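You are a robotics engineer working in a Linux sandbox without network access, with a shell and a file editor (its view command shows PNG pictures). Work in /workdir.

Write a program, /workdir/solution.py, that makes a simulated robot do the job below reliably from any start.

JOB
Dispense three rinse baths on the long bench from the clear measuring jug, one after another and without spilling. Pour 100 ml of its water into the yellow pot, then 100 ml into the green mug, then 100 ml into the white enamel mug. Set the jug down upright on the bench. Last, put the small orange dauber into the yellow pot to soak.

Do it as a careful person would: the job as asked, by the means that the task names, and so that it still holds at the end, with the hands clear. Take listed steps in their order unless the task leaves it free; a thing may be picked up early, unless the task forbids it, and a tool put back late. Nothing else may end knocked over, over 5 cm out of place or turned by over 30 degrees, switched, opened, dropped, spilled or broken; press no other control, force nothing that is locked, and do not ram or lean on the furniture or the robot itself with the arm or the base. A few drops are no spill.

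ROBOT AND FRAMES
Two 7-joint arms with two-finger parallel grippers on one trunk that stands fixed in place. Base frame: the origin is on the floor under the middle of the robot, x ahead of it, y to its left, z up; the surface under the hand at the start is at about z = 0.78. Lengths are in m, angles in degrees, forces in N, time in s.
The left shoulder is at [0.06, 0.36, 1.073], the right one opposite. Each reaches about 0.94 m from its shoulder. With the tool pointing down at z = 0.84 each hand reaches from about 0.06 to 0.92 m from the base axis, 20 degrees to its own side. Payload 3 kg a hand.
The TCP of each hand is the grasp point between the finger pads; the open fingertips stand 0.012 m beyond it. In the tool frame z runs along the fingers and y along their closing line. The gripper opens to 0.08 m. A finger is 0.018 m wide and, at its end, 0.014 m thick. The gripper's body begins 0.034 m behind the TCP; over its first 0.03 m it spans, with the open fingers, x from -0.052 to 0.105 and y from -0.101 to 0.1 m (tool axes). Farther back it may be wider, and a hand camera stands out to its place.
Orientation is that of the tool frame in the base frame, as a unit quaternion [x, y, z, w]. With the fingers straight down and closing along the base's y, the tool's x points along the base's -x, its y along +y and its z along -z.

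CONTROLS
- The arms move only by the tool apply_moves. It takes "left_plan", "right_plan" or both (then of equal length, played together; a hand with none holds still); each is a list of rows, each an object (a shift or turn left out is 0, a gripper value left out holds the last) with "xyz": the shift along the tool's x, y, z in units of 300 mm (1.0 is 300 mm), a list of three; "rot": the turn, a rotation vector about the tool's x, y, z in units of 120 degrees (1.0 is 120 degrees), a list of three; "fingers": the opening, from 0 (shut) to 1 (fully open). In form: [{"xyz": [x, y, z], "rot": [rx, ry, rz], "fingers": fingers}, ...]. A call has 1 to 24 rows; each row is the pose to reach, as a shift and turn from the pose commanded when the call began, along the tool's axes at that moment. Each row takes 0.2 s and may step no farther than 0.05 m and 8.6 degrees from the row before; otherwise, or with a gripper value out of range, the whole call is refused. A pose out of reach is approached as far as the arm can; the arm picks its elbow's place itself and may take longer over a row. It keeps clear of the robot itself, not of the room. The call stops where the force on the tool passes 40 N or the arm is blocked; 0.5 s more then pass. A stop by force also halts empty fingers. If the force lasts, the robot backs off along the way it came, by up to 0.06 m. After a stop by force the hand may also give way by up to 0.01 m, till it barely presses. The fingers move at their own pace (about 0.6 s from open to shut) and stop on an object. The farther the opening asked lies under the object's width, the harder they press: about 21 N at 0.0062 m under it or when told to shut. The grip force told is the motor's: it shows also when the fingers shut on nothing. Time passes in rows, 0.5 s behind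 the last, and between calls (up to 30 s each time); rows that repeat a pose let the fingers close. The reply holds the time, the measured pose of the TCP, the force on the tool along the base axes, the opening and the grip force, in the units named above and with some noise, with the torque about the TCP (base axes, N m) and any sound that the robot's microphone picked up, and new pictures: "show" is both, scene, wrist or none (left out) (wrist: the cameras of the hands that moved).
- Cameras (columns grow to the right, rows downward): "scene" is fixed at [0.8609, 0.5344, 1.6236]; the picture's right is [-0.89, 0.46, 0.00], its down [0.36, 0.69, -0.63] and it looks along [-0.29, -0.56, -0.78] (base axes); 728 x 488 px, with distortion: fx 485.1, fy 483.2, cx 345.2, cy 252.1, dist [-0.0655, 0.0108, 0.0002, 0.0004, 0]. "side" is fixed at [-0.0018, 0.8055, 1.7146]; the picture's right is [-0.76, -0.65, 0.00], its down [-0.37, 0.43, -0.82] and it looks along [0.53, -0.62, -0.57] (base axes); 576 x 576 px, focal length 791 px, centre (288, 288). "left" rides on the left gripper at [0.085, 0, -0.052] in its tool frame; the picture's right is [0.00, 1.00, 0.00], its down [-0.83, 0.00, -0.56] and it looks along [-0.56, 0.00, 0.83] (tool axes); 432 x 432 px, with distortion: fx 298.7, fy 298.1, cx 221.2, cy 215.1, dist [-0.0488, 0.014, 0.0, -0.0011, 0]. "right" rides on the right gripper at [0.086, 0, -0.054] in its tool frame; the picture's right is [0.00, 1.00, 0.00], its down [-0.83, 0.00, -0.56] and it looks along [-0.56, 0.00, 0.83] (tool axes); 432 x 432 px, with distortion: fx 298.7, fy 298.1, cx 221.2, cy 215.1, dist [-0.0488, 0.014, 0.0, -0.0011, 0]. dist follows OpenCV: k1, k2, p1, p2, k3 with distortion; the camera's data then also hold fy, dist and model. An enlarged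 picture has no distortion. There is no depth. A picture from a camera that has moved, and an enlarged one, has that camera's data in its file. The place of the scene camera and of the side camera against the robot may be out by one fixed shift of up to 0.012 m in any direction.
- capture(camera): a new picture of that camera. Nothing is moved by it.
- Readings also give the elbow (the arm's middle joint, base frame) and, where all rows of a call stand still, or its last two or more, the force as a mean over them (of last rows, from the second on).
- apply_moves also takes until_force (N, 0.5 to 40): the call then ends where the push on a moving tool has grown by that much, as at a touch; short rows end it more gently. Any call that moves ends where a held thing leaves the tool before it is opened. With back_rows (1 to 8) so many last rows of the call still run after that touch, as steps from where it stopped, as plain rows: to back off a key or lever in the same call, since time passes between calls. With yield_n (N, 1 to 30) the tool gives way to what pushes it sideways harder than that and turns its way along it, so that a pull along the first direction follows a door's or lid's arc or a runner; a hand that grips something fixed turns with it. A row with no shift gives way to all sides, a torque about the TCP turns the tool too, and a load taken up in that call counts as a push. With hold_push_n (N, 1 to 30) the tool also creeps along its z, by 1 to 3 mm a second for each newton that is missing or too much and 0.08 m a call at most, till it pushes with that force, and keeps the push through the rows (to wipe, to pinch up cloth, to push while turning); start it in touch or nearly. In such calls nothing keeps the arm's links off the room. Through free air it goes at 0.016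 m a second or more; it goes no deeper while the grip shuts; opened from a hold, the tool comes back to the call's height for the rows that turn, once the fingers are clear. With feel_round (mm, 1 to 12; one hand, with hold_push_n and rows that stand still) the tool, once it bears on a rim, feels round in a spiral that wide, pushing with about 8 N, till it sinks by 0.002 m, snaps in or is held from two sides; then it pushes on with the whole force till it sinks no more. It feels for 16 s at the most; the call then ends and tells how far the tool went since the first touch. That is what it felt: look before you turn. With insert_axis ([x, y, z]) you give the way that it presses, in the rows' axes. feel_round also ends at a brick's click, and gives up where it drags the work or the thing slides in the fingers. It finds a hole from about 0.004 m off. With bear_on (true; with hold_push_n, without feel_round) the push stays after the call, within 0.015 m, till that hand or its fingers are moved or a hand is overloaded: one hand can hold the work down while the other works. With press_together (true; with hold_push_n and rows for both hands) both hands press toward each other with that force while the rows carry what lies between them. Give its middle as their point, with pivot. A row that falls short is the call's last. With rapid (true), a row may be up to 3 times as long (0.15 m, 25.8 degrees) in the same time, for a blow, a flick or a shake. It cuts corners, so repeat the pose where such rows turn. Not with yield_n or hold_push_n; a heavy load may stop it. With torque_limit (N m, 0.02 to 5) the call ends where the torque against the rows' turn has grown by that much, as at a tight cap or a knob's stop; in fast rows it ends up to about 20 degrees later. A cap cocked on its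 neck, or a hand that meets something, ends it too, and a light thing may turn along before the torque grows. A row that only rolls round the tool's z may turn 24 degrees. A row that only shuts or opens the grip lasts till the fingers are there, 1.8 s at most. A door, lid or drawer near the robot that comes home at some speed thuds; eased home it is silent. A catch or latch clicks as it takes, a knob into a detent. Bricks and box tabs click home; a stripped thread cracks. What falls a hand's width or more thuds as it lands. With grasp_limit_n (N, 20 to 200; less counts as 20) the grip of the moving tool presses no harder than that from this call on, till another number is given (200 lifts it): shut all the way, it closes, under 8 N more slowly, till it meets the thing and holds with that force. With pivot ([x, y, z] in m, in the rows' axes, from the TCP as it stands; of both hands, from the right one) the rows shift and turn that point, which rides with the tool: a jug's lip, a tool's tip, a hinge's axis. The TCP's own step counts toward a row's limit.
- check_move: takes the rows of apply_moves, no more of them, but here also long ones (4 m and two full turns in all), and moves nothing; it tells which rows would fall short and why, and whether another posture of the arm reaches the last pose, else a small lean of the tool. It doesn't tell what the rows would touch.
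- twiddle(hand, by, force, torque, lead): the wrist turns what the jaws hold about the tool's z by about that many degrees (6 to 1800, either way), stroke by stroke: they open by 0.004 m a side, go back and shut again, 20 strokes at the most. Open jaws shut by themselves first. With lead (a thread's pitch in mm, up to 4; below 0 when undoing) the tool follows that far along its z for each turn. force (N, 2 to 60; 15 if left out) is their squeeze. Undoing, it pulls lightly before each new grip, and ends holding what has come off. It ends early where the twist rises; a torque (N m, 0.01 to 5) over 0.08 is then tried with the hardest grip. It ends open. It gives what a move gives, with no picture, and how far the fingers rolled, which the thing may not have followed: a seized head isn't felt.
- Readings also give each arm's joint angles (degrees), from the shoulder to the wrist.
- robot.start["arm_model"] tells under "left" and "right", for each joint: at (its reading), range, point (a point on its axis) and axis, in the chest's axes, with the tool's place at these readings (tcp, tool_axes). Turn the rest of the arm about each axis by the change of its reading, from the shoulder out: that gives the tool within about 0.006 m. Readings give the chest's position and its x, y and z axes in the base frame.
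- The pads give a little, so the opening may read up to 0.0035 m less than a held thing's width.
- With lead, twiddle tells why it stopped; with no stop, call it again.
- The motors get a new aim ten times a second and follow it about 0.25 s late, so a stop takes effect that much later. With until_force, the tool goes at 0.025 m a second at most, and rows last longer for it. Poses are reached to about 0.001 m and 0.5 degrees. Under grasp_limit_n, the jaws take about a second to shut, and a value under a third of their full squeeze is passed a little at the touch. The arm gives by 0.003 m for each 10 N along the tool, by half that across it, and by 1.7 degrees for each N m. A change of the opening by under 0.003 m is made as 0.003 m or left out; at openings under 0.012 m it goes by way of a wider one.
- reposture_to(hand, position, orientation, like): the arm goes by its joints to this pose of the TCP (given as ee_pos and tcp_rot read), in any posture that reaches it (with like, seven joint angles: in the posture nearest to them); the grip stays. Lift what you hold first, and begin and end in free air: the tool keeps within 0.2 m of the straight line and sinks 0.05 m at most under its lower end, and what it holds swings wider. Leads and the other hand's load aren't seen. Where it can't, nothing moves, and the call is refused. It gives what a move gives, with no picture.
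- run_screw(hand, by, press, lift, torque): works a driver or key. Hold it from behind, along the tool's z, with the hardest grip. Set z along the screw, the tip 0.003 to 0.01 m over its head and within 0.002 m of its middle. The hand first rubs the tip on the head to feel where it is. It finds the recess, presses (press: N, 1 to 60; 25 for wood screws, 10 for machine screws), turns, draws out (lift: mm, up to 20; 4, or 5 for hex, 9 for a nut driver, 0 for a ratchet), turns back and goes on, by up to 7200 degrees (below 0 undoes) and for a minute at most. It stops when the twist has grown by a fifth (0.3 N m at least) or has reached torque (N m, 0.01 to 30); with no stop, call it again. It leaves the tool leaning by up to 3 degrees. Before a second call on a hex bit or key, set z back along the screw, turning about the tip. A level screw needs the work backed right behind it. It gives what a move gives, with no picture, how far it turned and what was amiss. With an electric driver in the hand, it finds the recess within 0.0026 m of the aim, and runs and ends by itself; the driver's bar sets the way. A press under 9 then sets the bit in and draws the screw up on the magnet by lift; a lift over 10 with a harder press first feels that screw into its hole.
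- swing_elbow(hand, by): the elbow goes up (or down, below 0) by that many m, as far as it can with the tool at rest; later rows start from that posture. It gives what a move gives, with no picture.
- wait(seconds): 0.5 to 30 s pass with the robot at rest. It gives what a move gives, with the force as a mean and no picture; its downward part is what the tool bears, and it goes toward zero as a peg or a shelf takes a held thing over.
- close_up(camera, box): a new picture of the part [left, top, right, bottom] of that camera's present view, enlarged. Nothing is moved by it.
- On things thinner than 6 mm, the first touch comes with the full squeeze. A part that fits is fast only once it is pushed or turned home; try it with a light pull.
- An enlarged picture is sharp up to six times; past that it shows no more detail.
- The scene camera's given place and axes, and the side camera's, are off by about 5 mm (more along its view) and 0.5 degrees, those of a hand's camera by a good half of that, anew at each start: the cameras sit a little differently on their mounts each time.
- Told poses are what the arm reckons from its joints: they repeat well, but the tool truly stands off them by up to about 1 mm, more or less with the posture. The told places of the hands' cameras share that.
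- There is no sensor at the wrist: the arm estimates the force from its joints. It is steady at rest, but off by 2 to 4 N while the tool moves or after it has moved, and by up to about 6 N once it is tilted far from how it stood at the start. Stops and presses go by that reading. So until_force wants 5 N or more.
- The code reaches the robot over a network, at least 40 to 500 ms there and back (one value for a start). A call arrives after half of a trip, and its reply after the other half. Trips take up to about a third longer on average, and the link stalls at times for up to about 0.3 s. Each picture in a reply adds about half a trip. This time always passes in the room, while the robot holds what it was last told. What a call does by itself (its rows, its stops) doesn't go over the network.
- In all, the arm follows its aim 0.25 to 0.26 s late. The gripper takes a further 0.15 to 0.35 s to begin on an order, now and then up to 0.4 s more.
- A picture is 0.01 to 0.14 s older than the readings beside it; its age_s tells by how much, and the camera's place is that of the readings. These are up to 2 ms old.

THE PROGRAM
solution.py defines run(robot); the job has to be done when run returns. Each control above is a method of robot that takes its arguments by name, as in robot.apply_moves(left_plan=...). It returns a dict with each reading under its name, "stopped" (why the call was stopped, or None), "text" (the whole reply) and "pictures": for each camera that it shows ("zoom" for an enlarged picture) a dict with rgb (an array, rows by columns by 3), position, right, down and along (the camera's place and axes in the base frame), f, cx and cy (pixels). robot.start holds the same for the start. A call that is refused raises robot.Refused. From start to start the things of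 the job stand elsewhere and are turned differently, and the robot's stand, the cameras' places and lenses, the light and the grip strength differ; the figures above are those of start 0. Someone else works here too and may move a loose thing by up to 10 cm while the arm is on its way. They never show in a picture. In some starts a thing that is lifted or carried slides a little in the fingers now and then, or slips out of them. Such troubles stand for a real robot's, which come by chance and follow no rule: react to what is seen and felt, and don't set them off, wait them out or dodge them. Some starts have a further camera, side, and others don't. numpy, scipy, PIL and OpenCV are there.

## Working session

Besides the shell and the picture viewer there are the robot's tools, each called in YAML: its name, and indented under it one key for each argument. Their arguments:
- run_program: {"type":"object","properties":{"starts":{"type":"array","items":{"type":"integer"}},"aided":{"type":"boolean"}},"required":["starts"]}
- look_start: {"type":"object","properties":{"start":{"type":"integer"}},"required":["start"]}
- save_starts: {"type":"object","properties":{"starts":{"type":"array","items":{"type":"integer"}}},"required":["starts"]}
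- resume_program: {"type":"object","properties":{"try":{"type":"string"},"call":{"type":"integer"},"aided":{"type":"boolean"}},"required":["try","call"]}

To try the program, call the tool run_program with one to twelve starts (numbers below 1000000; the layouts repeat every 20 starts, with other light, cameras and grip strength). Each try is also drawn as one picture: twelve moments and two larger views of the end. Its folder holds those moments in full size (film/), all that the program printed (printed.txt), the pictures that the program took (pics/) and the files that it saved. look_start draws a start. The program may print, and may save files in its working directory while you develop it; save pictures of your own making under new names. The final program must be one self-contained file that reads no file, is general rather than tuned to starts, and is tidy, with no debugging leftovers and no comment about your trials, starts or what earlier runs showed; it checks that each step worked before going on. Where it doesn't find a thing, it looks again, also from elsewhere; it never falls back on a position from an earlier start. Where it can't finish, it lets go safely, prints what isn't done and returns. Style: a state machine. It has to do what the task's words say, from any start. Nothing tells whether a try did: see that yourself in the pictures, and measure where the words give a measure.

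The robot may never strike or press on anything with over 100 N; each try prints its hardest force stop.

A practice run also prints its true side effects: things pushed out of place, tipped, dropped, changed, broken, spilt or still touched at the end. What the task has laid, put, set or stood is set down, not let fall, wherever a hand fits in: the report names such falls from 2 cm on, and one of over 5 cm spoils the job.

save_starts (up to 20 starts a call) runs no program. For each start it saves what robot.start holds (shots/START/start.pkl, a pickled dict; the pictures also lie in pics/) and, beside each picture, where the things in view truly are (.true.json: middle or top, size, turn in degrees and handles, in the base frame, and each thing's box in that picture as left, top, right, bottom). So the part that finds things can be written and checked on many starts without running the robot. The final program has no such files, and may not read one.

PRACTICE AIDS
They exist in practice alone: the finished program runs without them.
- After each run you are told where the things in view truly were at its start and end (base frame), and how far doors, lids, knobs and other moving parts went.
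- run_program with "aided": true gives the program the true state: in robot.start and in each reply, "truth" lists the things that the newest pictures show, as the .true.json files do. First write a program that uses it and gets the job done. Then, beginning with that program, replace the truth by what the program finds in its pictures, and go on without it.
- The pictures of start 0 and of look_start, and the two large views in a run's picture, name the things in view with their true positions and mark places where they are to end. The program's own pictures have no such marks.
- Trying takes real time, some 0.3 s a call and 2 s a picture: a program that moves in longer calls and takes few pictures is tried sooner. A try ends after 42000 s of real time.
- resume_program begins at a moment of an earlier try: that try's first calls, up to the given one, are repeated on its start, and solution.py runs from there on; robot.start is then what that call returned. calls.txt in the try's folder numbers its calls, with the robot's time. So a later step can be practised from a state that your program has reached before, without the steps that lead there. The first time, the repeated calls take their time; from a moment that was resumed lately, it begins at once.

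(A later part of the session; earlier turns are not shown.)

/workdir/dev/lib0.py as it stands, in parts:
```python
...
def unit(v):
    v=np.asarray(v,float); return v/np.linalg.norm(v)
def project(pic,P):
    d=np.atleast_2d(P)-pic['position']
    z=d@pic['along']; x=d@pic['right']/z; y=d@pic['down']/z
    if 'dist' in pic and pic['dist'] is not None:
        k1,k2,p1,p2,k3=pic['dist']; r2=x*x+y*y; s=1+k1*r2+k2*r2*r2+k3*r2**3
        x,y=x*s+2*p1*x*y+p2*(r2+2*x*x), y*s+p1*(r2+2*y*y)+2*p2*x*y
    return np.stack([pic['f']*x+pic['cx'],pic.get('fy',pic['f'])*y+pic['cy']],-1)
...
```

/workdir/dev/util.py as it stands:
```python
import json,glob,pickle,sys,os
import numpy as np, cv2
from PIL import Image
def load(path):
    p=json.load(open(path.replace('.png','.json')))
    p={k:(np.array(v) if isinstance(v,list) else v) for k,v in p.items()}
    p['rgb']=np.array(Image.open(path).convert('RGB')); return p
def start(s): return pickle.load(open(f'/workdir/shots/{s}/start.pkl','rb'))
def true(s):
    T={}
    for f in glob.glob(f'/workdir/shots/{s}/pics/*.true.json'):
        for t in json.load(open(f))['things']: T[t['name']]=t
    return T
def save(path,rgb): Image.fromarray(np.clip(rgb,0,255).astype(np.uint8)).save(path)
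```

View /workdir/dev/m.png

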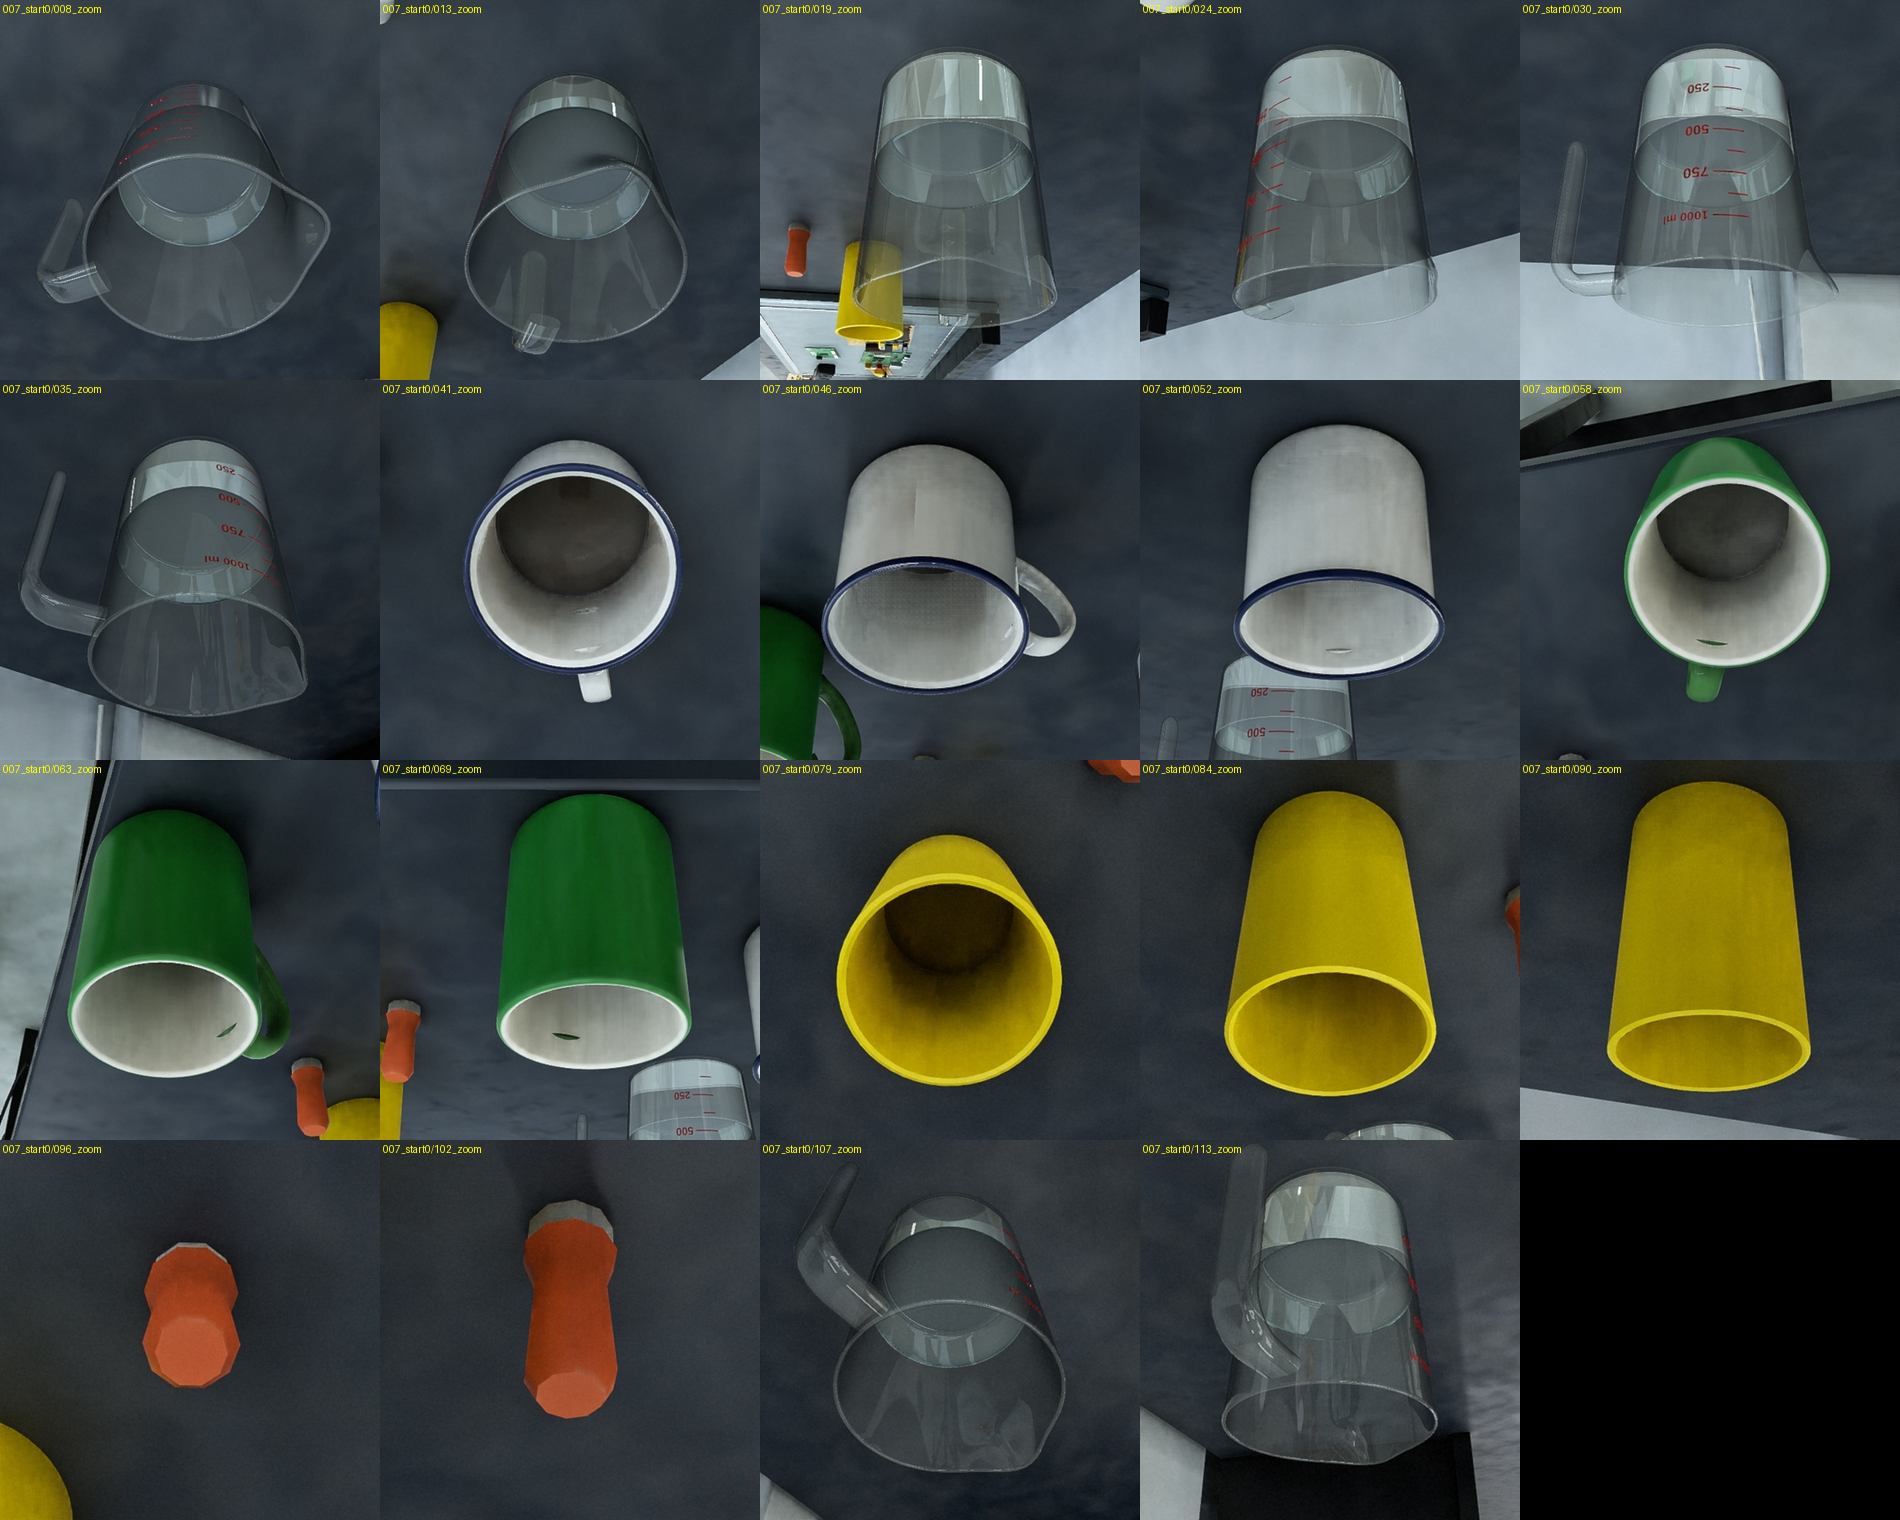

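```bash
cd /workdir; for d in runs/*; do echo $d $(( $(stat -c %Y $d/printed.txt) - $(stat -c %Y $d/solution.py) )) s; done; cat runs/006_start0/calls.txt | tr '\n' ';'
cd dev; cat > rect2.py <<'E'
from util import *
from lib0 import *
c=np.array([0.768,0.113,0.78]); a=np.radians(-80); h=np.array([np.cos(a),np.sin(a),0]); t=np.array([-h[1],h[0],0]); up=np.array([0,0,1.])
def rect(pic,o,ex,ey,xs,ys,g=200.):
    X,Y=np.meshgrid(xs,ys); P=o+X[...,None]*ex+Y[...,None]*ey
    uv=project(pic,P.reshape(-1,3)).reshape(*X.shape,2).astype(np.float32)
    im=cv2.remap(pic['rgb'],uv[...,0],uv[...,1],cv2.INTER_CUBIC); im=np.clip(255*(im/g)**0.8,0,255).astype(np.uint8).copy()
    for v in np.arange(-0.2,0.2,0.01):
        i=np.argmin(abs(xs-v))
        if abs(xs[i]-v)<2e-4: im[::8,i]=(255,255,0); cv2.putText(im,'%d'%round(v*1000),(i,12),0,0.35,(255,255,0))
        i=np.argmin(abs(ys-v))
        if abs(ys[i]-v)<2e-4: im[i,::8]=(255,255,0); cv2.putText(im,'%d'%round(v*1000),(0,i),0,0.35,(255,255,0))
    return im
if __name__=='__main__':
    xs=np.arange(-0.1,0.1,0.00025)
    A=rect(load('../runs/007_start0/pics/008_zoom.png'),c+0.142*up,h,t,xs,np.arange(0.08,-0.08,-0.00025),150.)
    B=rect(load('../runs/007_start0/pics/030_zoom.png'),c,h,up,xs,np.arange(0.155,-0.005,-0.00025))
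    save('m.png',np.hstack([A,B]))
E
python3 rect2.py
```

```text
runs/002_start0 52 s
runs/003_start0 111 s
runs/004_start0 288 s
runs/005_start0 81 s
runs/006_start0 1741 s
runs/007_start0 166 s
1 1.6 s apply_moves;2 4.5 s apply_moves;3 6.5 s apply_moves;4 7.6 s apply_moves;5 9.6 s apply_moves;6 11.2 s apply_moves;7 12.8 s wait;8 12.9 s capture;9 13.8 s apply_moves;10 15.2 s apply_moves;11 19.5 s apply_moves;12 19.6 s capture;13 25.0 s apply_moves;14 25.9 s apply_moves;15 30.5 s apply_moves;16 33.5 s apply_moves;17 33.6 s close_up;18 36.1 s wait;19 37.7 s apply_moves;20 37.8 s close_up;21 40.3 s wait;22 41.7 s apply_moves;23 41.8 s close_up;24 44.4 s wait;25 45.7 s apply_moves;26 45.8 s close_up;27 48.4 s wait;28 49.8 s apply_moves;29 49.9 s close_up;30 52.5 s wait;31 54.0 s apply_moves;32 54.0 s close_up;33 56.6 s wait;34 58.2 s apply_moves;35 58.2 s close_up;36 60.8 s wait;37 62.2 s apply_moves;38 62.2 s close_up;39 64.8 s wait;40 66.4 s apply_moves;41 66.4 s close_up;42 69.1 s wait;43 70.7 s apply_moves;44 70.7 s close_up;45 73.3 s wait;46 73.3 s capture;47 73.4 s capture;48 79.0 s apply_moves;49 81.6 s wait;50 81.7 s capture;51 81.7 s capture;
```

View /workdir/dev/m.png

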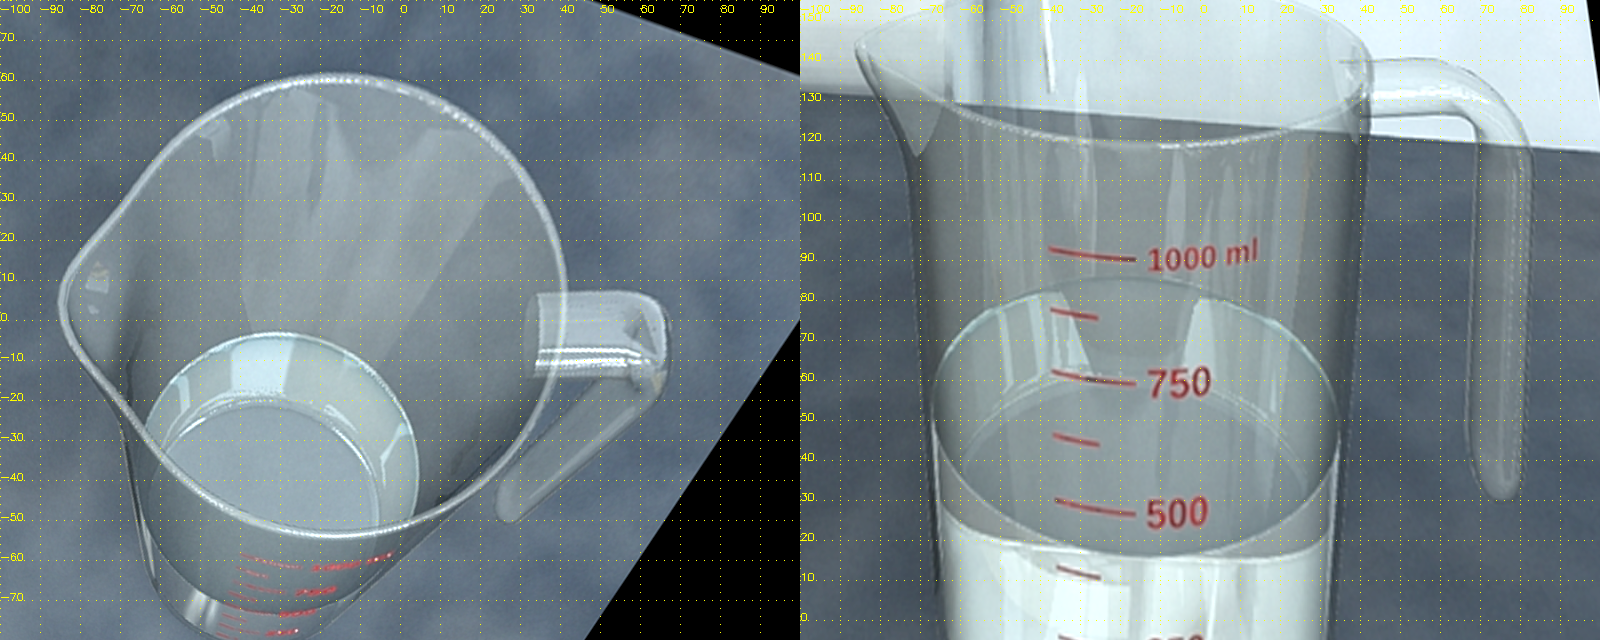

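```bash
cd /workdir/dev; cat > fit0.py <<'E'
from util import *
from lib0 import *
from scipy.ndimage import gaussian_filter1d
def prep(pic):
    if 'log' not in pic: pic['log']=cv2.GaussianBlur(np.log(pic['rgb'].astype(np.float32)+25),(0,0),0.7)
    return pic['log']
def profiles(pic,P,T,offs):
    uv=project(pic,P); t=project(pic,P+1e-4*T)-uv; t/=np.linalg.norm(t,axis=1,keepdims=True); n=np.stack([-t[:,1],t[:,0]],1)
    acc=0
    for k in (-2,0,2):
        g=(uv[:,None]+n[:,None]*offs[None,:,None]+k*t[:,None]).astype(np.float32)
        acc=acc+cv2.remap(prep(pic),g[...,0],g[...,1],cv2.INTER_LINEAR,borderMode=cv2.BORDER_REPLICATE)/3
    return uv,n,acc
def fit(model,x0,sig,pics,sigmas,camf=None,verbose=False):
    """model(x,pic)->list of (P,T,kind); camf(x,i,pic)->pic"""
    x=np.array(x0,float); sig=np.array(sig,float); x0=x.copy()
    for s in sigmas:
        H=np.diag(1/sig**2); b=(x0-x)/sig**2; out=[]
        for i,p0 in enumerate(pics):
            prep(p0); pic=camf(x,i,p0) if camf else p0
            cur=model(x,pic); P=np.vstack([c[0] for c in cur])
            uv0=project(pic,P); Js=[]
            for k in range(len(x)):
                xx=x.copy(); e=sig[k]*1e-3; xx[k]+=e; pk=camf(xx,i,p0) if camf else p0
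                Js.append((project(pk,np.vstack([c[0] for c in model(xx,pk)]))-uv0)/e)
            Js=np.stack(Js,-1); j=0
            for P,T,kind in cur:
                ppm=pic['f']/np.mean((P-pic['position'])@pic['along']); sp=max(s*ppm,0.8)
                offs=np.arange(-int(3*sp+6),int(3*sp+6)+0.1,0.5)
                uv,n,pr=profiles(pic,P,T,offs)
                if kind=='ridge': r=np.clip(-gaussian_filter1d(pr.mean(2),2*max(0.0008*ppm,0.8),axis=1,order=2)*(2*max(0.0008*ppm,0.8))**2,0,None)
                else: r=np.linalg.norm(gaussian_filter1d(pr,1.5,axis=1,order=1),axis=2)*1.5
                r=r**2; r=r/(r.max(1,keepdims=True)+0.02**2)
                w=r*np.exp(-0.5*(offs/sp)**2); W=w.sum(1)+1e-9; t=(w*offs).sum(1)/W; c=w.max(1)
                Hh,Ww=pic['rgb'].shape[:2]; c=c*((uv>2)&(uv<[Ww-3,Hh-3])).all(1)
                J=np.einsum('nk,nkp->np',n,Js[j:j+len(P)]); j+=len(P)
                wt=c/sp**2; H+=J.T@(J*wt[:,None]); b+=J.T@(wt*t); out.append((i,kind,uv,n,t,c,ppm))
        x=x+np.linalg.solve(H,b)
    return x,out,H
def draw(pics,out,scale=1.5):
    ims=[cv2.resize(np.clip(p['rgb']*1.3,0,255).astype(np.uint8),None,fx=scale,fy=scale,interpolation=cv2.INTER_CUBIC) for p in pics]
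    for i,kind,uv,n,t,c,ppm in out:
        for u,cc in zip(uv,c):
            if abs(u).max()<3000: cv2.circle(ims[i],(int(((u[0]+0.5)*scale-0.5)*16),int(((u[1]+.5)*scale-.5)*16)),14,(0,255,0) if cc>0.4 else (255,60,60),-1,cv2.LINE_AA,4)
    return ims
def tile(ims,cols):
    h=max(i.shape[0] for i in ims); w=max(i.shape[1] for i in ims); rows=(len(ims)+cols-1)//cols
    W=np.zeros((rows*h,cols*w,3),np.uint8)
    for k,i in enumerate(ims): W[k//cols*h:k//cols*h+i.shape[0],k%cols*w:k%cols*w+i.shape[1]]=i
    return W
def ring(r,z,a):
    return np.stack([r*np.cos(a),r*np.sin(a),z+0*a],1),np.stack([-np.sin(a),np.cos(a),0*a],1)
def shifted(pic,d):
    A=np.stack([pic['right'],pic['down'],pic['along']],1); B=A@Rot.from_rotvec(d[3:]).as_matrix()
    return dict(pic,position=pic['position']+A@d[:3],right=B[:,0],down=B[:,1],along=B[:,2])
def sides(eye,r0,r1,z0,z1,zs):
    # outline of a cone seen from eye (object frame)
    k=(r1-r0)/(z1-z0); D=np.hypot(*eye[:2]); a0=np.arctan2(eye[1],eye[0]); da=np.arccos(np.clip((r0+k*(eye[2]-z0))/D,-1,1)); out=[]
    for a in (a0-da,a0+da):
        r=r0+k*(zs-z0); out.append((np.stack([r*np.cos(a),r*np.sin(a),zs],1),np.tile([k*np.cos(a),k*np.sin(a),1],(len(zs),1))))
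    return np.vstack([o[0] for o in out]),np.vstack([o[1] for o in out])
E
cat > fitjug.py <<'E'
from fit0 import *
D='../runs/007_start0/pics/'
names=['008','013','019','024','030','035','107','113']; pics=[load(D+n+'_zoom.png') for n in names]; cam=[0]*6+[1]*2
N=['x','y','yaw','R','zr','A','w','dz','rw','zw','rb','zb','ro0','ro1','hr','ht','hw','pw']
x0=[0.765,0.130,np.radians(100),0.0568,0.142,0.012,0.3,0.0,0.052,0.051,0.049,0.004,0.051,0.0575,0.092,0.007,0.011,2.0]
sg=[0.003,0.003,0.02,0.002,0.003,0.003,0.1,0.003,0.002,0.004,0.002,0.002,0.002,0.002,0.003,0.002,0.002,0.5]
x0+= [0]*12; sg+=([0.002]*3+[0.004]*3)*2
def camf(x,i,p): return shifted(p,x[18+6*cam[i]:24+6*cam[i]])
def model(x,pic,base=[None]):
    v=dict(zip(N,x)); R=Rot.from_euler('z',v['yaw']).as_matrix(); o=np.array([v['x'],v['y'],0.78]); eye=R.T@(pic['position']-o)
    def rim(a):
        b=np.exp(-0.5*abs(a/v['w'])**v['pw']); return ring(v['R']+v['A']*b,v['zr']+v['dz']*b,a)[0]
    a=np.linspace(-np.pi,np.pi,120,endpoint=False); C=[(rim(a),(rim(a+1e-3)-rim(a))*2e4,'ridge')]
    a0=np.arctan2(eye[1],eye[0])
    C.append((*ring(v['rw'],v['zw'],a[::2]),'step'))
    C.append((*ring(v['rb'],v['zb'],a0+np.linspace(-1.1,1.1,24)),'step'))
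    C.append((*sides(eye,v['ro0'],v['ro1'],0,0.142,np.linspace(0.06,0.11,10)),'step'))
    zs=np.linspace(0.045,0.105,10); d=unit(eye[:2]-[-v['hr'],0]); n=np.array([-d[1],d[0]]); ax=np.array([v['ht'],v['hw']]); e=ax**2*n/np.linalg.norm(ax*n)
    for sgn in (1,-1): C.append((np.stack([-v['hr']+sgn*e[0]+0*zs,sgn*e[1]+0*zs,zs],1),np.tile([0,0,1.],(10,1)),'step'))
    return [(o+P@R.T,T@R.T,k) for P,T,k in C]
x,out,H=fit(model,x0,sg,pics,[0.004,0.003,0.002,0.002,0.0015,0.001,0.001,0.0007,0.0007,0.0005,0.0005,0.0005,0.0005],camf)
for n,a,s in zip(N+['c']*12,x,np.sqrt(np.diag(np.linalg.inv(H)))): print(n,round(a,5),round(s,5),end='; ')
np.save('jugfit.npy',x)
save('m.png',tile(draw(pics,out,1.1),4))
# scale marks
v=dict(zip(N,x)); R=Rot.from_euler('z',v['yaw']).as_matrix(); o=np.array([v['x'],v['y'],0.78])
for i in (4,5,3):
    pic=camf(x,i,pics[i]); zs=np.arange(0,0.142,0.0001); A,Z=np.meshgrid(np.radians(np.arange(60,120,0.5)),zs); r=v['ro0']+(v['ro1']-v['ro0'])*Z/0.142
    P=np.stack([r*np.cos(A),r*np.sin(A),Z],-1)@R.T+o; uv=project(pic,P.reshape(-1,3)).reshape(*A.shape,2).astype(np.float32)
    im=cv2.remap(pic['rgb'],uv[...,0],uv[...,1],cv2.INTER_LINEAR).astype(float); red=(im[...,0]-im[...,1])
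    from scipy.signal import find_peaks
    cols=np.array([len(find_peaks(gaussian_filter1d(red[:,j],3),prominence=15)[0]) for j in range(red.shape[1])])
    js=np.where(cols==8)[0][:16]; pr=gaussian_filter1d(red[:,js].mean(1),3); print('\n',js*0.5+60,np.round(zs[find_peaks(pr,prominence=12)[0]],4))
E
python3 fitjug.py
```

```text
x 0.76448 4e-05; y 0.12617 5e-05; yaw 1.74232 0.00174; R 0.05767 0.00025; zr 0.14317 0.00032; A 0.01139 0.00019; w 0.21487 0.00537; dz 3e-05 0.00012; rw 0.05077 0.00022; zw 0.05569 0.00016; rb 0.04732 0.00023; zb 0.00432 0.00035; ro0 0.04911 0.00033; ro1 0.05839 0.00028; hr 0.09332 0.00041; ht 0.00385 0.00011; hw 0.01012 9e-05; pw 2.02862 0.08593; c -0.00358 0.0004; c -0.00227 0.00035; c -0.00523 0.00131; c -0.00213 0.00071; c -0.00103 0.00145; c 0.00098 0.00099; c -0.0002 0.00047; c 0.00261 0.00037; c 0.00422 0.00128; c -0.00368 0.00082; c 0.00343 0.00179; c -0.00214 0.00129; 
 [69.  69.5 70.  70.5 71.  71.5 72.  72.5 73.  73.5 74.  74.5 75.  75.5
 76.  76.5] [0.0205 0.0363 0.0516 0.0662 0.0802 0.0939 0.1071 0.1199]

 [68.  69.  69.5 70.  70.5 71.  71.5 72.  72.5 73.  73.5 74.  74.5 75.
 75.5 76. ] [0.0195 0.0353 0.0507 0.0654 0.0794 0.0931 0.1063 0.1192]

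 [69.5 70.  70.5 71.  71.5 72.  72.5 73.  73.5 74.  74.5 75.  75.5 76.
 76.5 77. ] [0.0207 0.0365 0.0517 0.0664 0.0804 0.094  0.1072 0.12  ]
```

View /workdir/dev/m.png

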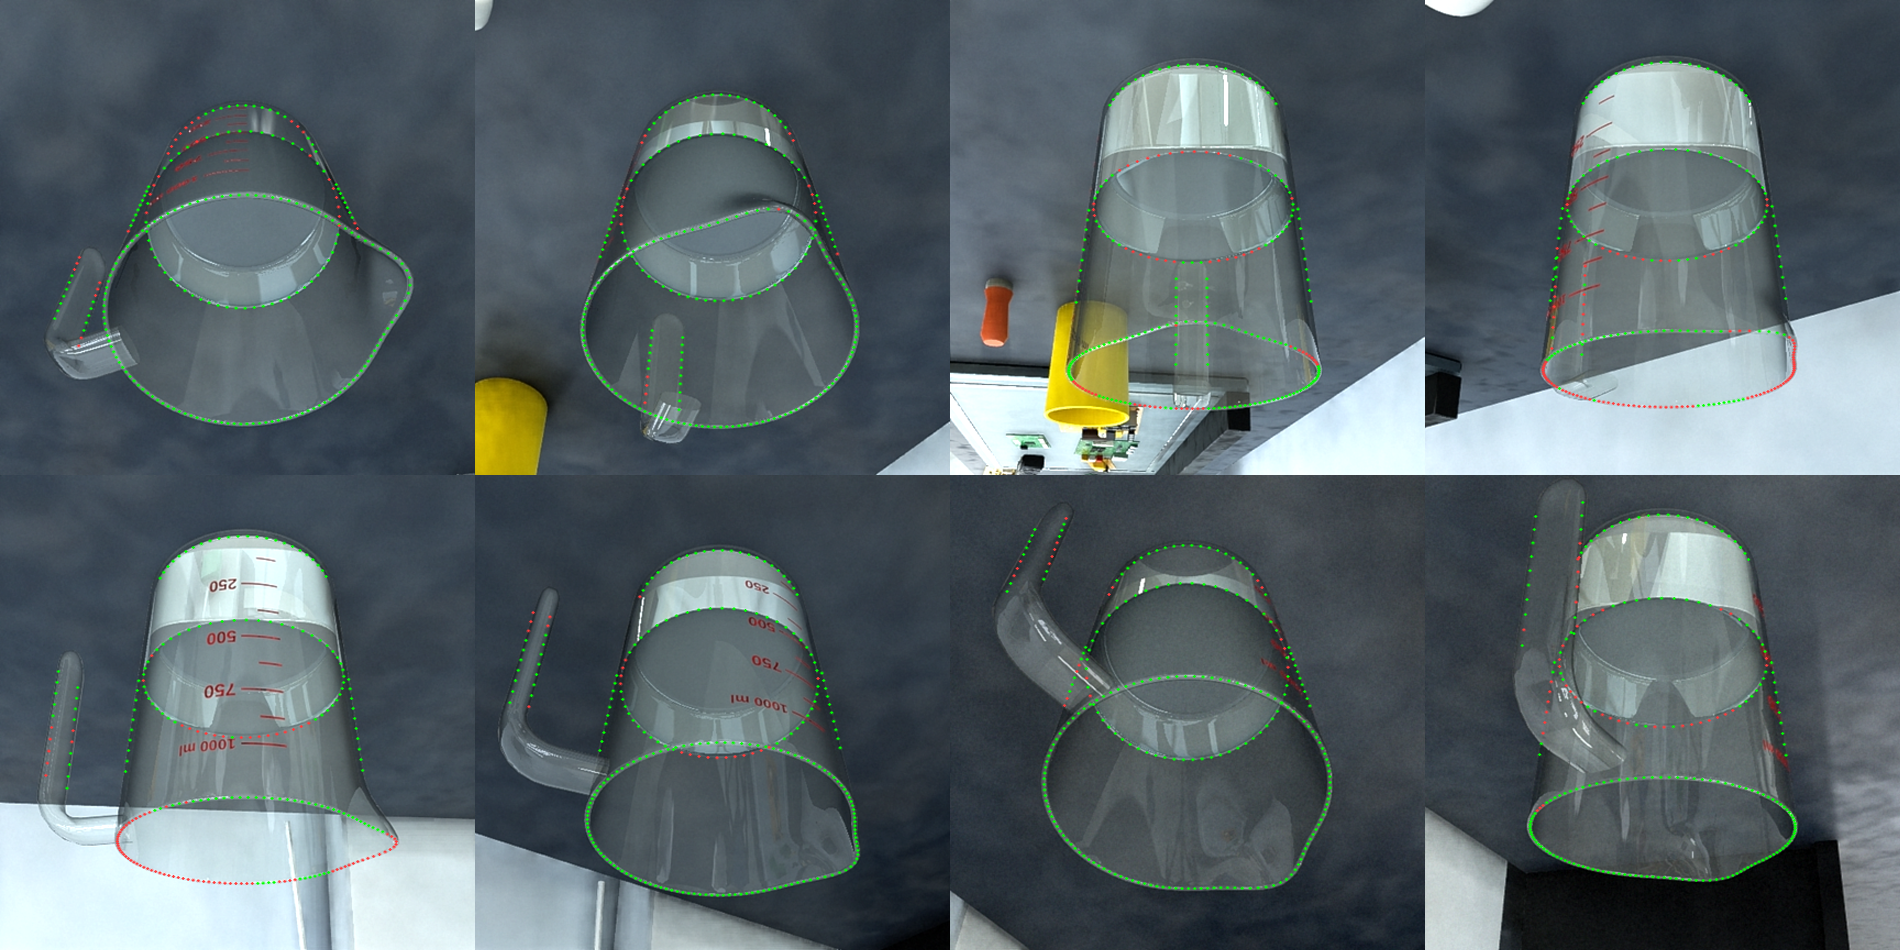

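```bash
cd /workdir/dev; cat > fing.py <<'E'
from fit0 import *
ims=[]
for s,side in ((0,'left'),(0,'right'),(3,'left'),(7,'right'),(12,'left'),(16,'right')):
    p=start(s)['pictures'][side]; im=p['rgb']; st=start(s)
    R=Rot.from_quat(st[side+'_tcp_rot']).as_matrix(); print(s,side,p['f'],p['cx'],p['cy'],np.round(R.T@(p['position']-st[side+'_ee_pos']),4),np.round(R.T@p['along'],4),np.round(R.T@p['right'],4))
    a=np.hstack([im[270:432,0:130],im[270:432,302:432]]); ims.append(cv2.resize((255*(a/255.)**0.6).astype(np.uint8),None,fx=3.5,fy=3.5,interpolation=cv2.INTER_CUBIC))
save('m.png',tile(ims,2))
E
python3 fing.py
```

```text
0 left 298.7 221.2 215.1 [ 0.0851 -0.0001 -0.0513] [-0.5622 -0.0013  0.8271] [-1.1e-03  1.0e+00  8.0e-04]
0 right 298.7 221.2 215.1 [ 0.0863 -0.0003 -0.0537] [-0.5613 -0.0013  0.8275] [-7.0e-04  1.0e+00  1.1e-03]
3 left 298.7 221.2 215.1 [ 0.0863 -0.0001 -0.0537] [-0.5608  0.002   0.828 ] [ 0.0012  1.     -0.0017]
7 right 298.7 221.2 215.1 [ 0.0861  0.0002 -0.0534] [-5.634e-01 -6.000e-04  8.261e-01] [-7.e-04  1.e+00  4.e-04]
12 left 298.7 221.2 215.1 [ 0.0865  0.0004 -0.0532] [-0.5632  0.0017  0.8264] [ 2.0e-04  1.0e+00 -1.9e-03]
16 right 298.7 221.2 215.1 [ 0.0866  0.0002 -0.0535] [-5.629e-01  6.000e-04  8.265e-01] [ 6.e-04  1.e+00 -3.e-04]
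```

View /workdir/dev/m.png

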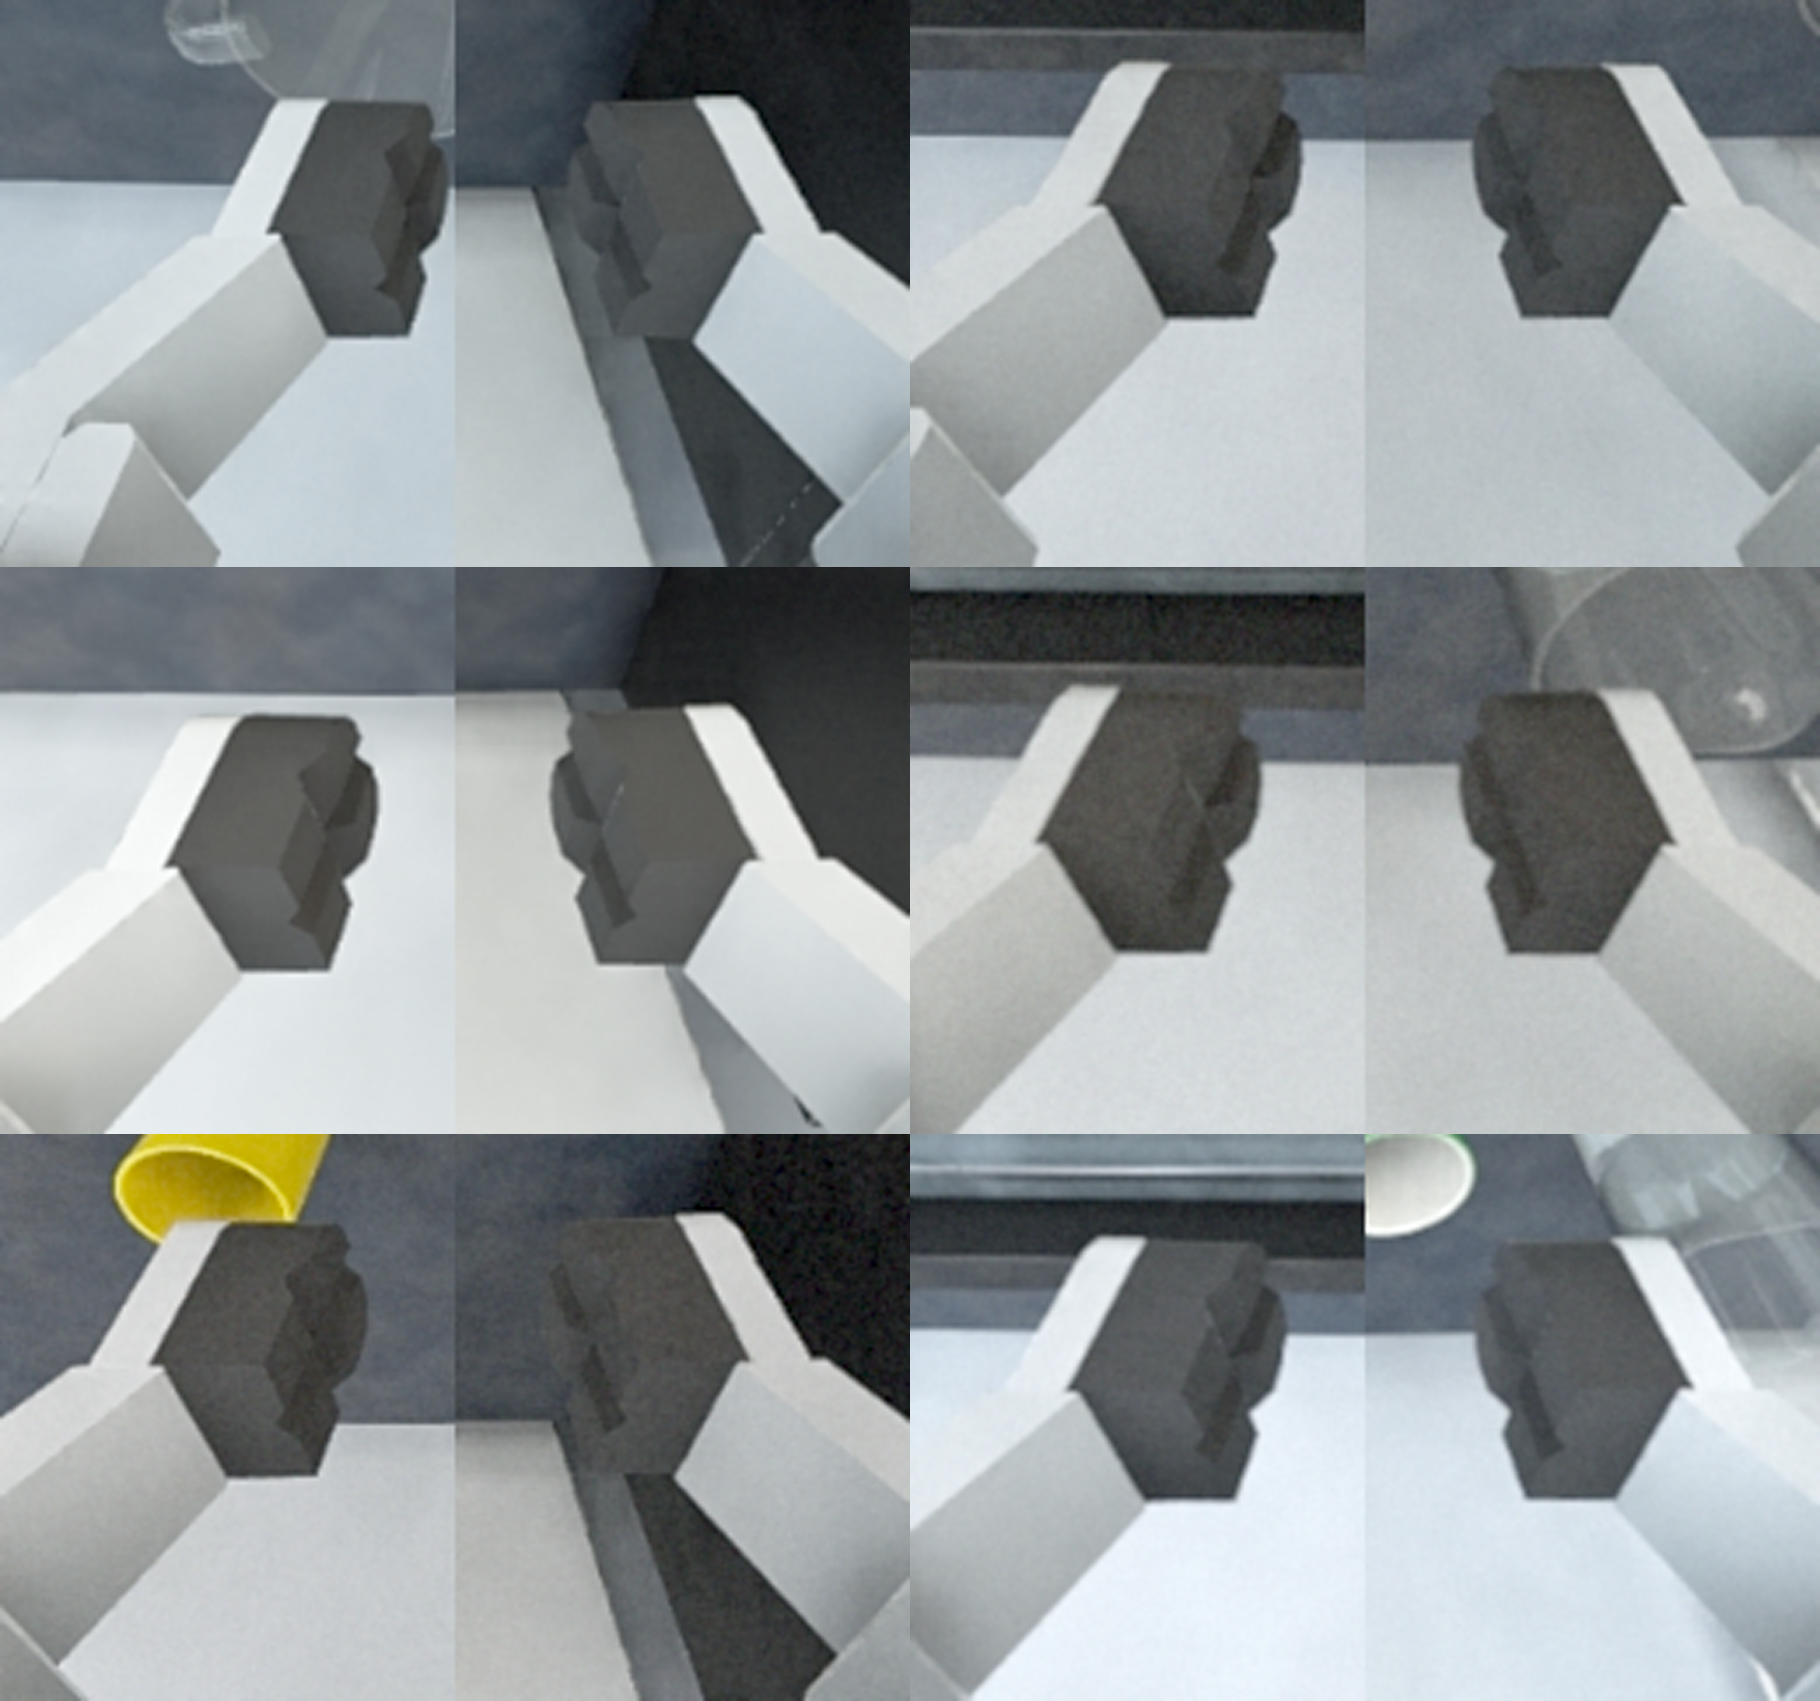

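```bash
cd /workdir/dev; cat > fing2.py <<'E'
from fit0 import *
def toolpic(st,side):
    p=st['pictures'][side]; R=Rot.from_quat(st[side+'_tcp_rot']).as_matrix()
    return dict(p,position=R.T@(p['position']-st[side+'_ee_pos']),right=R.T@p['right'],down=R.T@p['down'],along=R.T@p['along'])
def fingers(m,half=0.04):
    yA,yB,zB,xA=m; C=[]; t=np.linspace(0,1,10)
    for s in (1,-1):
        C.append((np.stack([xA+0*t,s*(half+yA)+0*t,-0.005+0.012*t],1),np.tile([0,0,1.],(10,1)),'step'))
        C.append((np.stack([-0.007+0.014*t,s*(half+yB)+0*t,zB+0*t],1),np.tile([1.,0,0],(10,1)),'step'))
    return C
if __name__=='__main__':
    m=np.array([0.0085,0.0075,-0.007,0.0088]); pics=[toolpic(start(s),side) for s in range(20) for side in ('left','right')]
    print(np.round([p['position'] for p in pics[:12]],4).tolist())
    ims=[]; X=[]
    for p in pics:
        x,out,H=fit(lambda x,pic:fingers(m),np.zeros(6),[0.003]*3+[0.003]*3,[p],[0.0015,0.0015,0.001,0.001,0.0007,0.0005,0.0003,0.0003],lambda x,i,p:shifted(p,x)); X.append(x)
        im=draw([p],out,2)[0]; ims.append(np.hstack([im[550:750,60:290],im[550:750,610:840]]))
    X=np.array(X); print(np.round(X*1000,1)[:8]); print('mean',X.mean(0)*1000,'sd',X.std(0)*1000)
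    save('m.png',tile(ims[:16],4))
E
python3 fing2.py
```

```text
[[0.0851, -0.0001, -0.0513], [0.0863, -0.0003, -0.0537], [0.0859, -0.0001, -0.0534], [0.0862, -0.0001, -0.0537], [0.0861, -0.0003, -0.0537], [0.086, -0.0003, -0.0535], [0.0863, -0.0001, -0.0537], [0.0862, -0.0002, -0.0535], [0.0859, 0.0002, -0.0535], [0.0857, 0.0002, -0.0536], [0.0862, 0.0005, -0.0535], [0.0863, 0.0003, -0.0536]]
[[-0.9 -1.2 -0.7  0.1 -0.1  0. ]
 [ 0.1  5.8 -1.2 -0.6  0.1 -0.1]
 [-1.2  1.8 -0.6 -0.2  0.1  0.2]
 [ 0.5  5.1 -1.9 -0.6 -0.7 -1.9]
 [ 1.7 -0.5  2.2  0.3 -0.  -0.6]
 [-0.8  1.5 -2.7 -0.3  0.6  1.3]
 [ 0.9 -1.6 -0.8  0.   0.9  1.5]
 [ 1.9  4.2 -0.2 -0.3  0.8  0.9]]
mean [-0.06558592  1.69434993 -0.16091302 -0.13482104 -0.06309342 -0.12859628] sd [1.6632156  1.85707231 2.67543314 0.22266014 0.60942185 1.09834629]
```

View /workdir/dev/m.png

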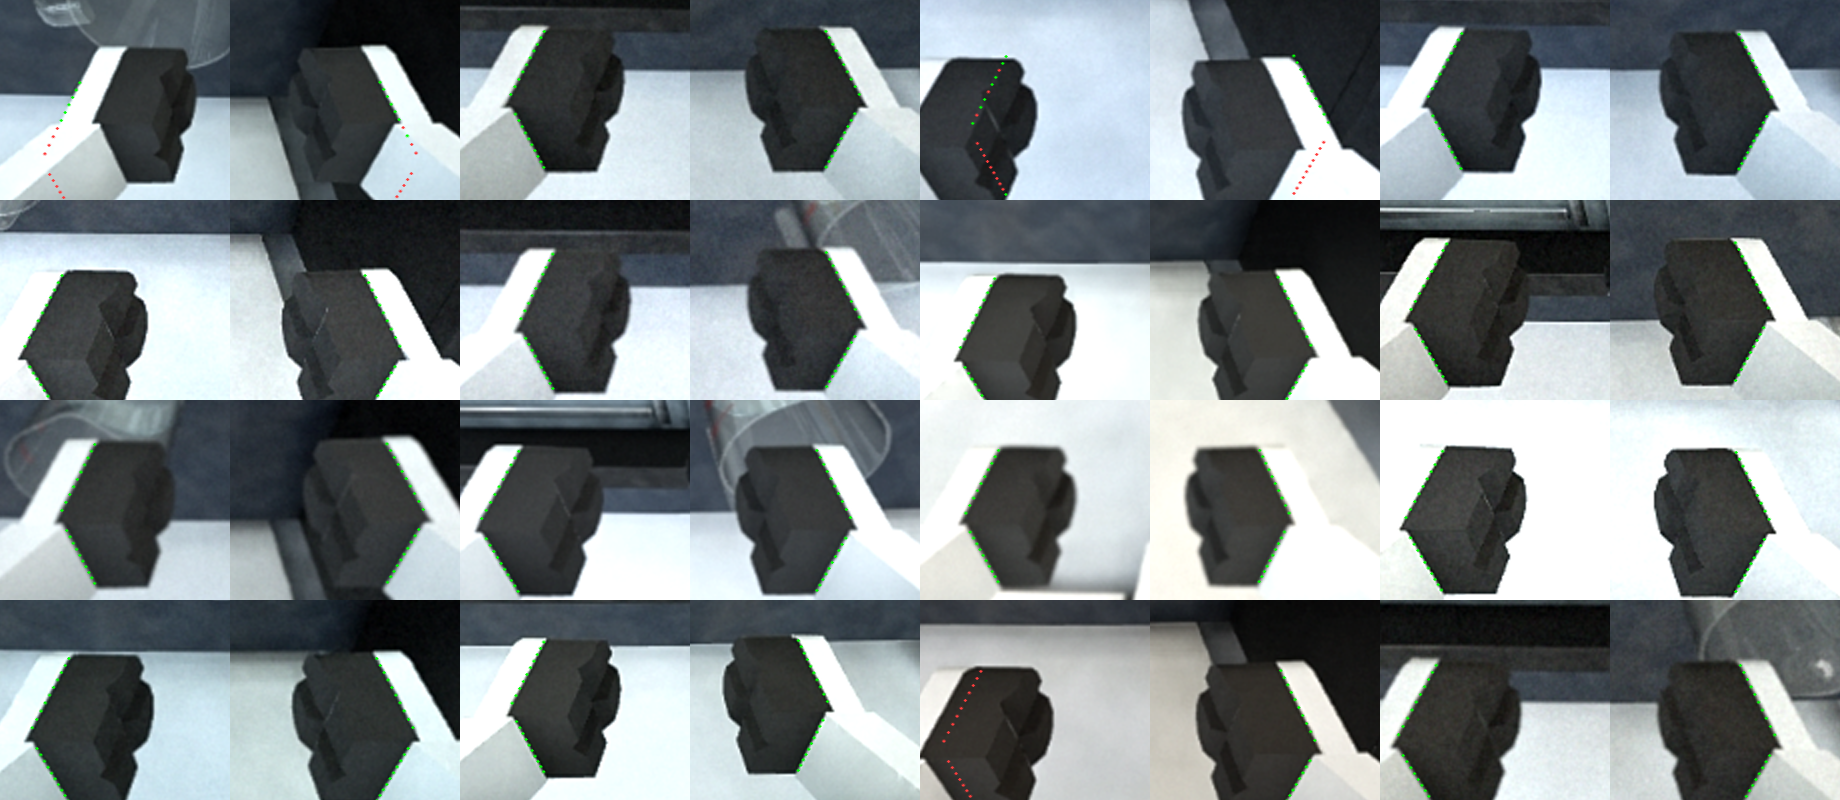

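```bash
cd /workdir/dev; cat > fitall.py <<'E'
from fit0 import *
from fing2 import toolpic,fingers
import itertools
def coarse(p,m):
    C=fingers(m); P=np.vstack([c[0] for c in C]); out=np.sign(P[:,1:2])*[0,0.0012,0]; g=prep(p).mean(2); best=None
    D=np.array(list(itertools.product(np.arange(-7,7.1,1),np.arange(-7,7.1,1),np.arange(-12,12.1,1.5))))*1e-3
    A=np.stack([p['right'],p['down'],p['along']],1); S=D@A.T
    def val(Q):
        uv=project(p,(Q[None]-S[:,None]).reshape(-1,3)).reshape(len(D),-1,2).astype(np.float32); return cv2.remap(g,uv[...,0],uv[...,1],cv2.INTER_LINEAR,borderMode=cv2.BORDER_REPLICATE)
    sc=np.clip(val(P+out)-val(P-out),-1,0.7).mean(1); return D[np.argmax(sc)],sc.max()
def calib(p,m):
    d,sc=coarse(p,m)
    return fit(lambda x,pic:fingers(m),np.r_[d,0,0,0],[0.003]*3+[1e-4,1e-4,0.003],[p],[0.0007,0.0005,0.0003,0.0003,0.0002],lambda x,i,p:shifted(p,x))[0],sc
if __name__=='__main__':
    pics=[toolpic(start(s),side) for s in range(20) for side in ('left','right')]
    for m in ([0.0085,0.0075,-0.007,0.0088],):
        r=[calib(p,np.array(m)) for p in pics]; X=np.array([a for a,b in r]); print(np.round(X*1000,1)[:4]); print('mean',X.mean(0)*1000,'sd',X.std(0)*1000,min(b for a,b in r)); print(np.round(X[:,:3].T*1000,1))
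E
python3 fitall.py
```

```text
[[ -3.6   0.8 -10.9  -0.   -0.   -1.3]
 [  0.1   5.8  -1.2   0.    0.   -0.1]
 [  5.8   2.1   4.1   0.   -0.   -0.8]
 [  0.4   5.2  -2.   -0.   -0.   -2.2]]
mean [ 1.92750066e-01  1.90593782e+00 -7.96612515e-01  2.48128374e-05
 -4.57853167e-05 -1.45725499e-01] sd [2.03075630e+00 1.75895263e+00 3.97640416e+00 8.74525184e-05
 8.16169079e-04 1.45729161e+00] 0.69406
[[ -3.6   0.1   5.8   0.4   1.7  -0.8   1.    2.   -3.2   2.2   1.9   1.9
   -0.1   1.8   3.5   2.2  -2.7   3.1  -1.3  -1.4   1.8   1.4  -1.9  -0.1
    1.5   1.1  -3.9  -1.6   1.    0.9  -2.7   0.3  -0.7   0.1   0.2  -1.5
    0.5  -2.1  -0.6  -0.5]
 [  0.8   5.8   2.1   5.2  -0.5   1.6  -1.6   4.2   4.    2.8   1.8   3.1
    2.3   2.9   0.6   1.2  -0.    0.6   2.9   1.1   3.2   3.7   0.7   0.5
    4.3   1.8   1.3   4.8   0.4  -0.6   1.1   3.1  -1.3   2.8   0.7   0.2
    0.4   1.5   3.5   3.2]
 [-10.9  -1.2   4.1  -2.    2.2  -2.7  -0.8  -0.2   0.1   1.1  -4.8   0.7
    2.7  -5.7   3.8   2.1   1.2  -3.    1.9  -4.5 -11.4  -4.2  -3.   -2.6
   -0.6  -2.    1.6   0.8   1.4   0.6  -4.4   7.3   2.6   1.4  -9.6  -1.4
   -1.9   4.6   3.6   1. ]]
```

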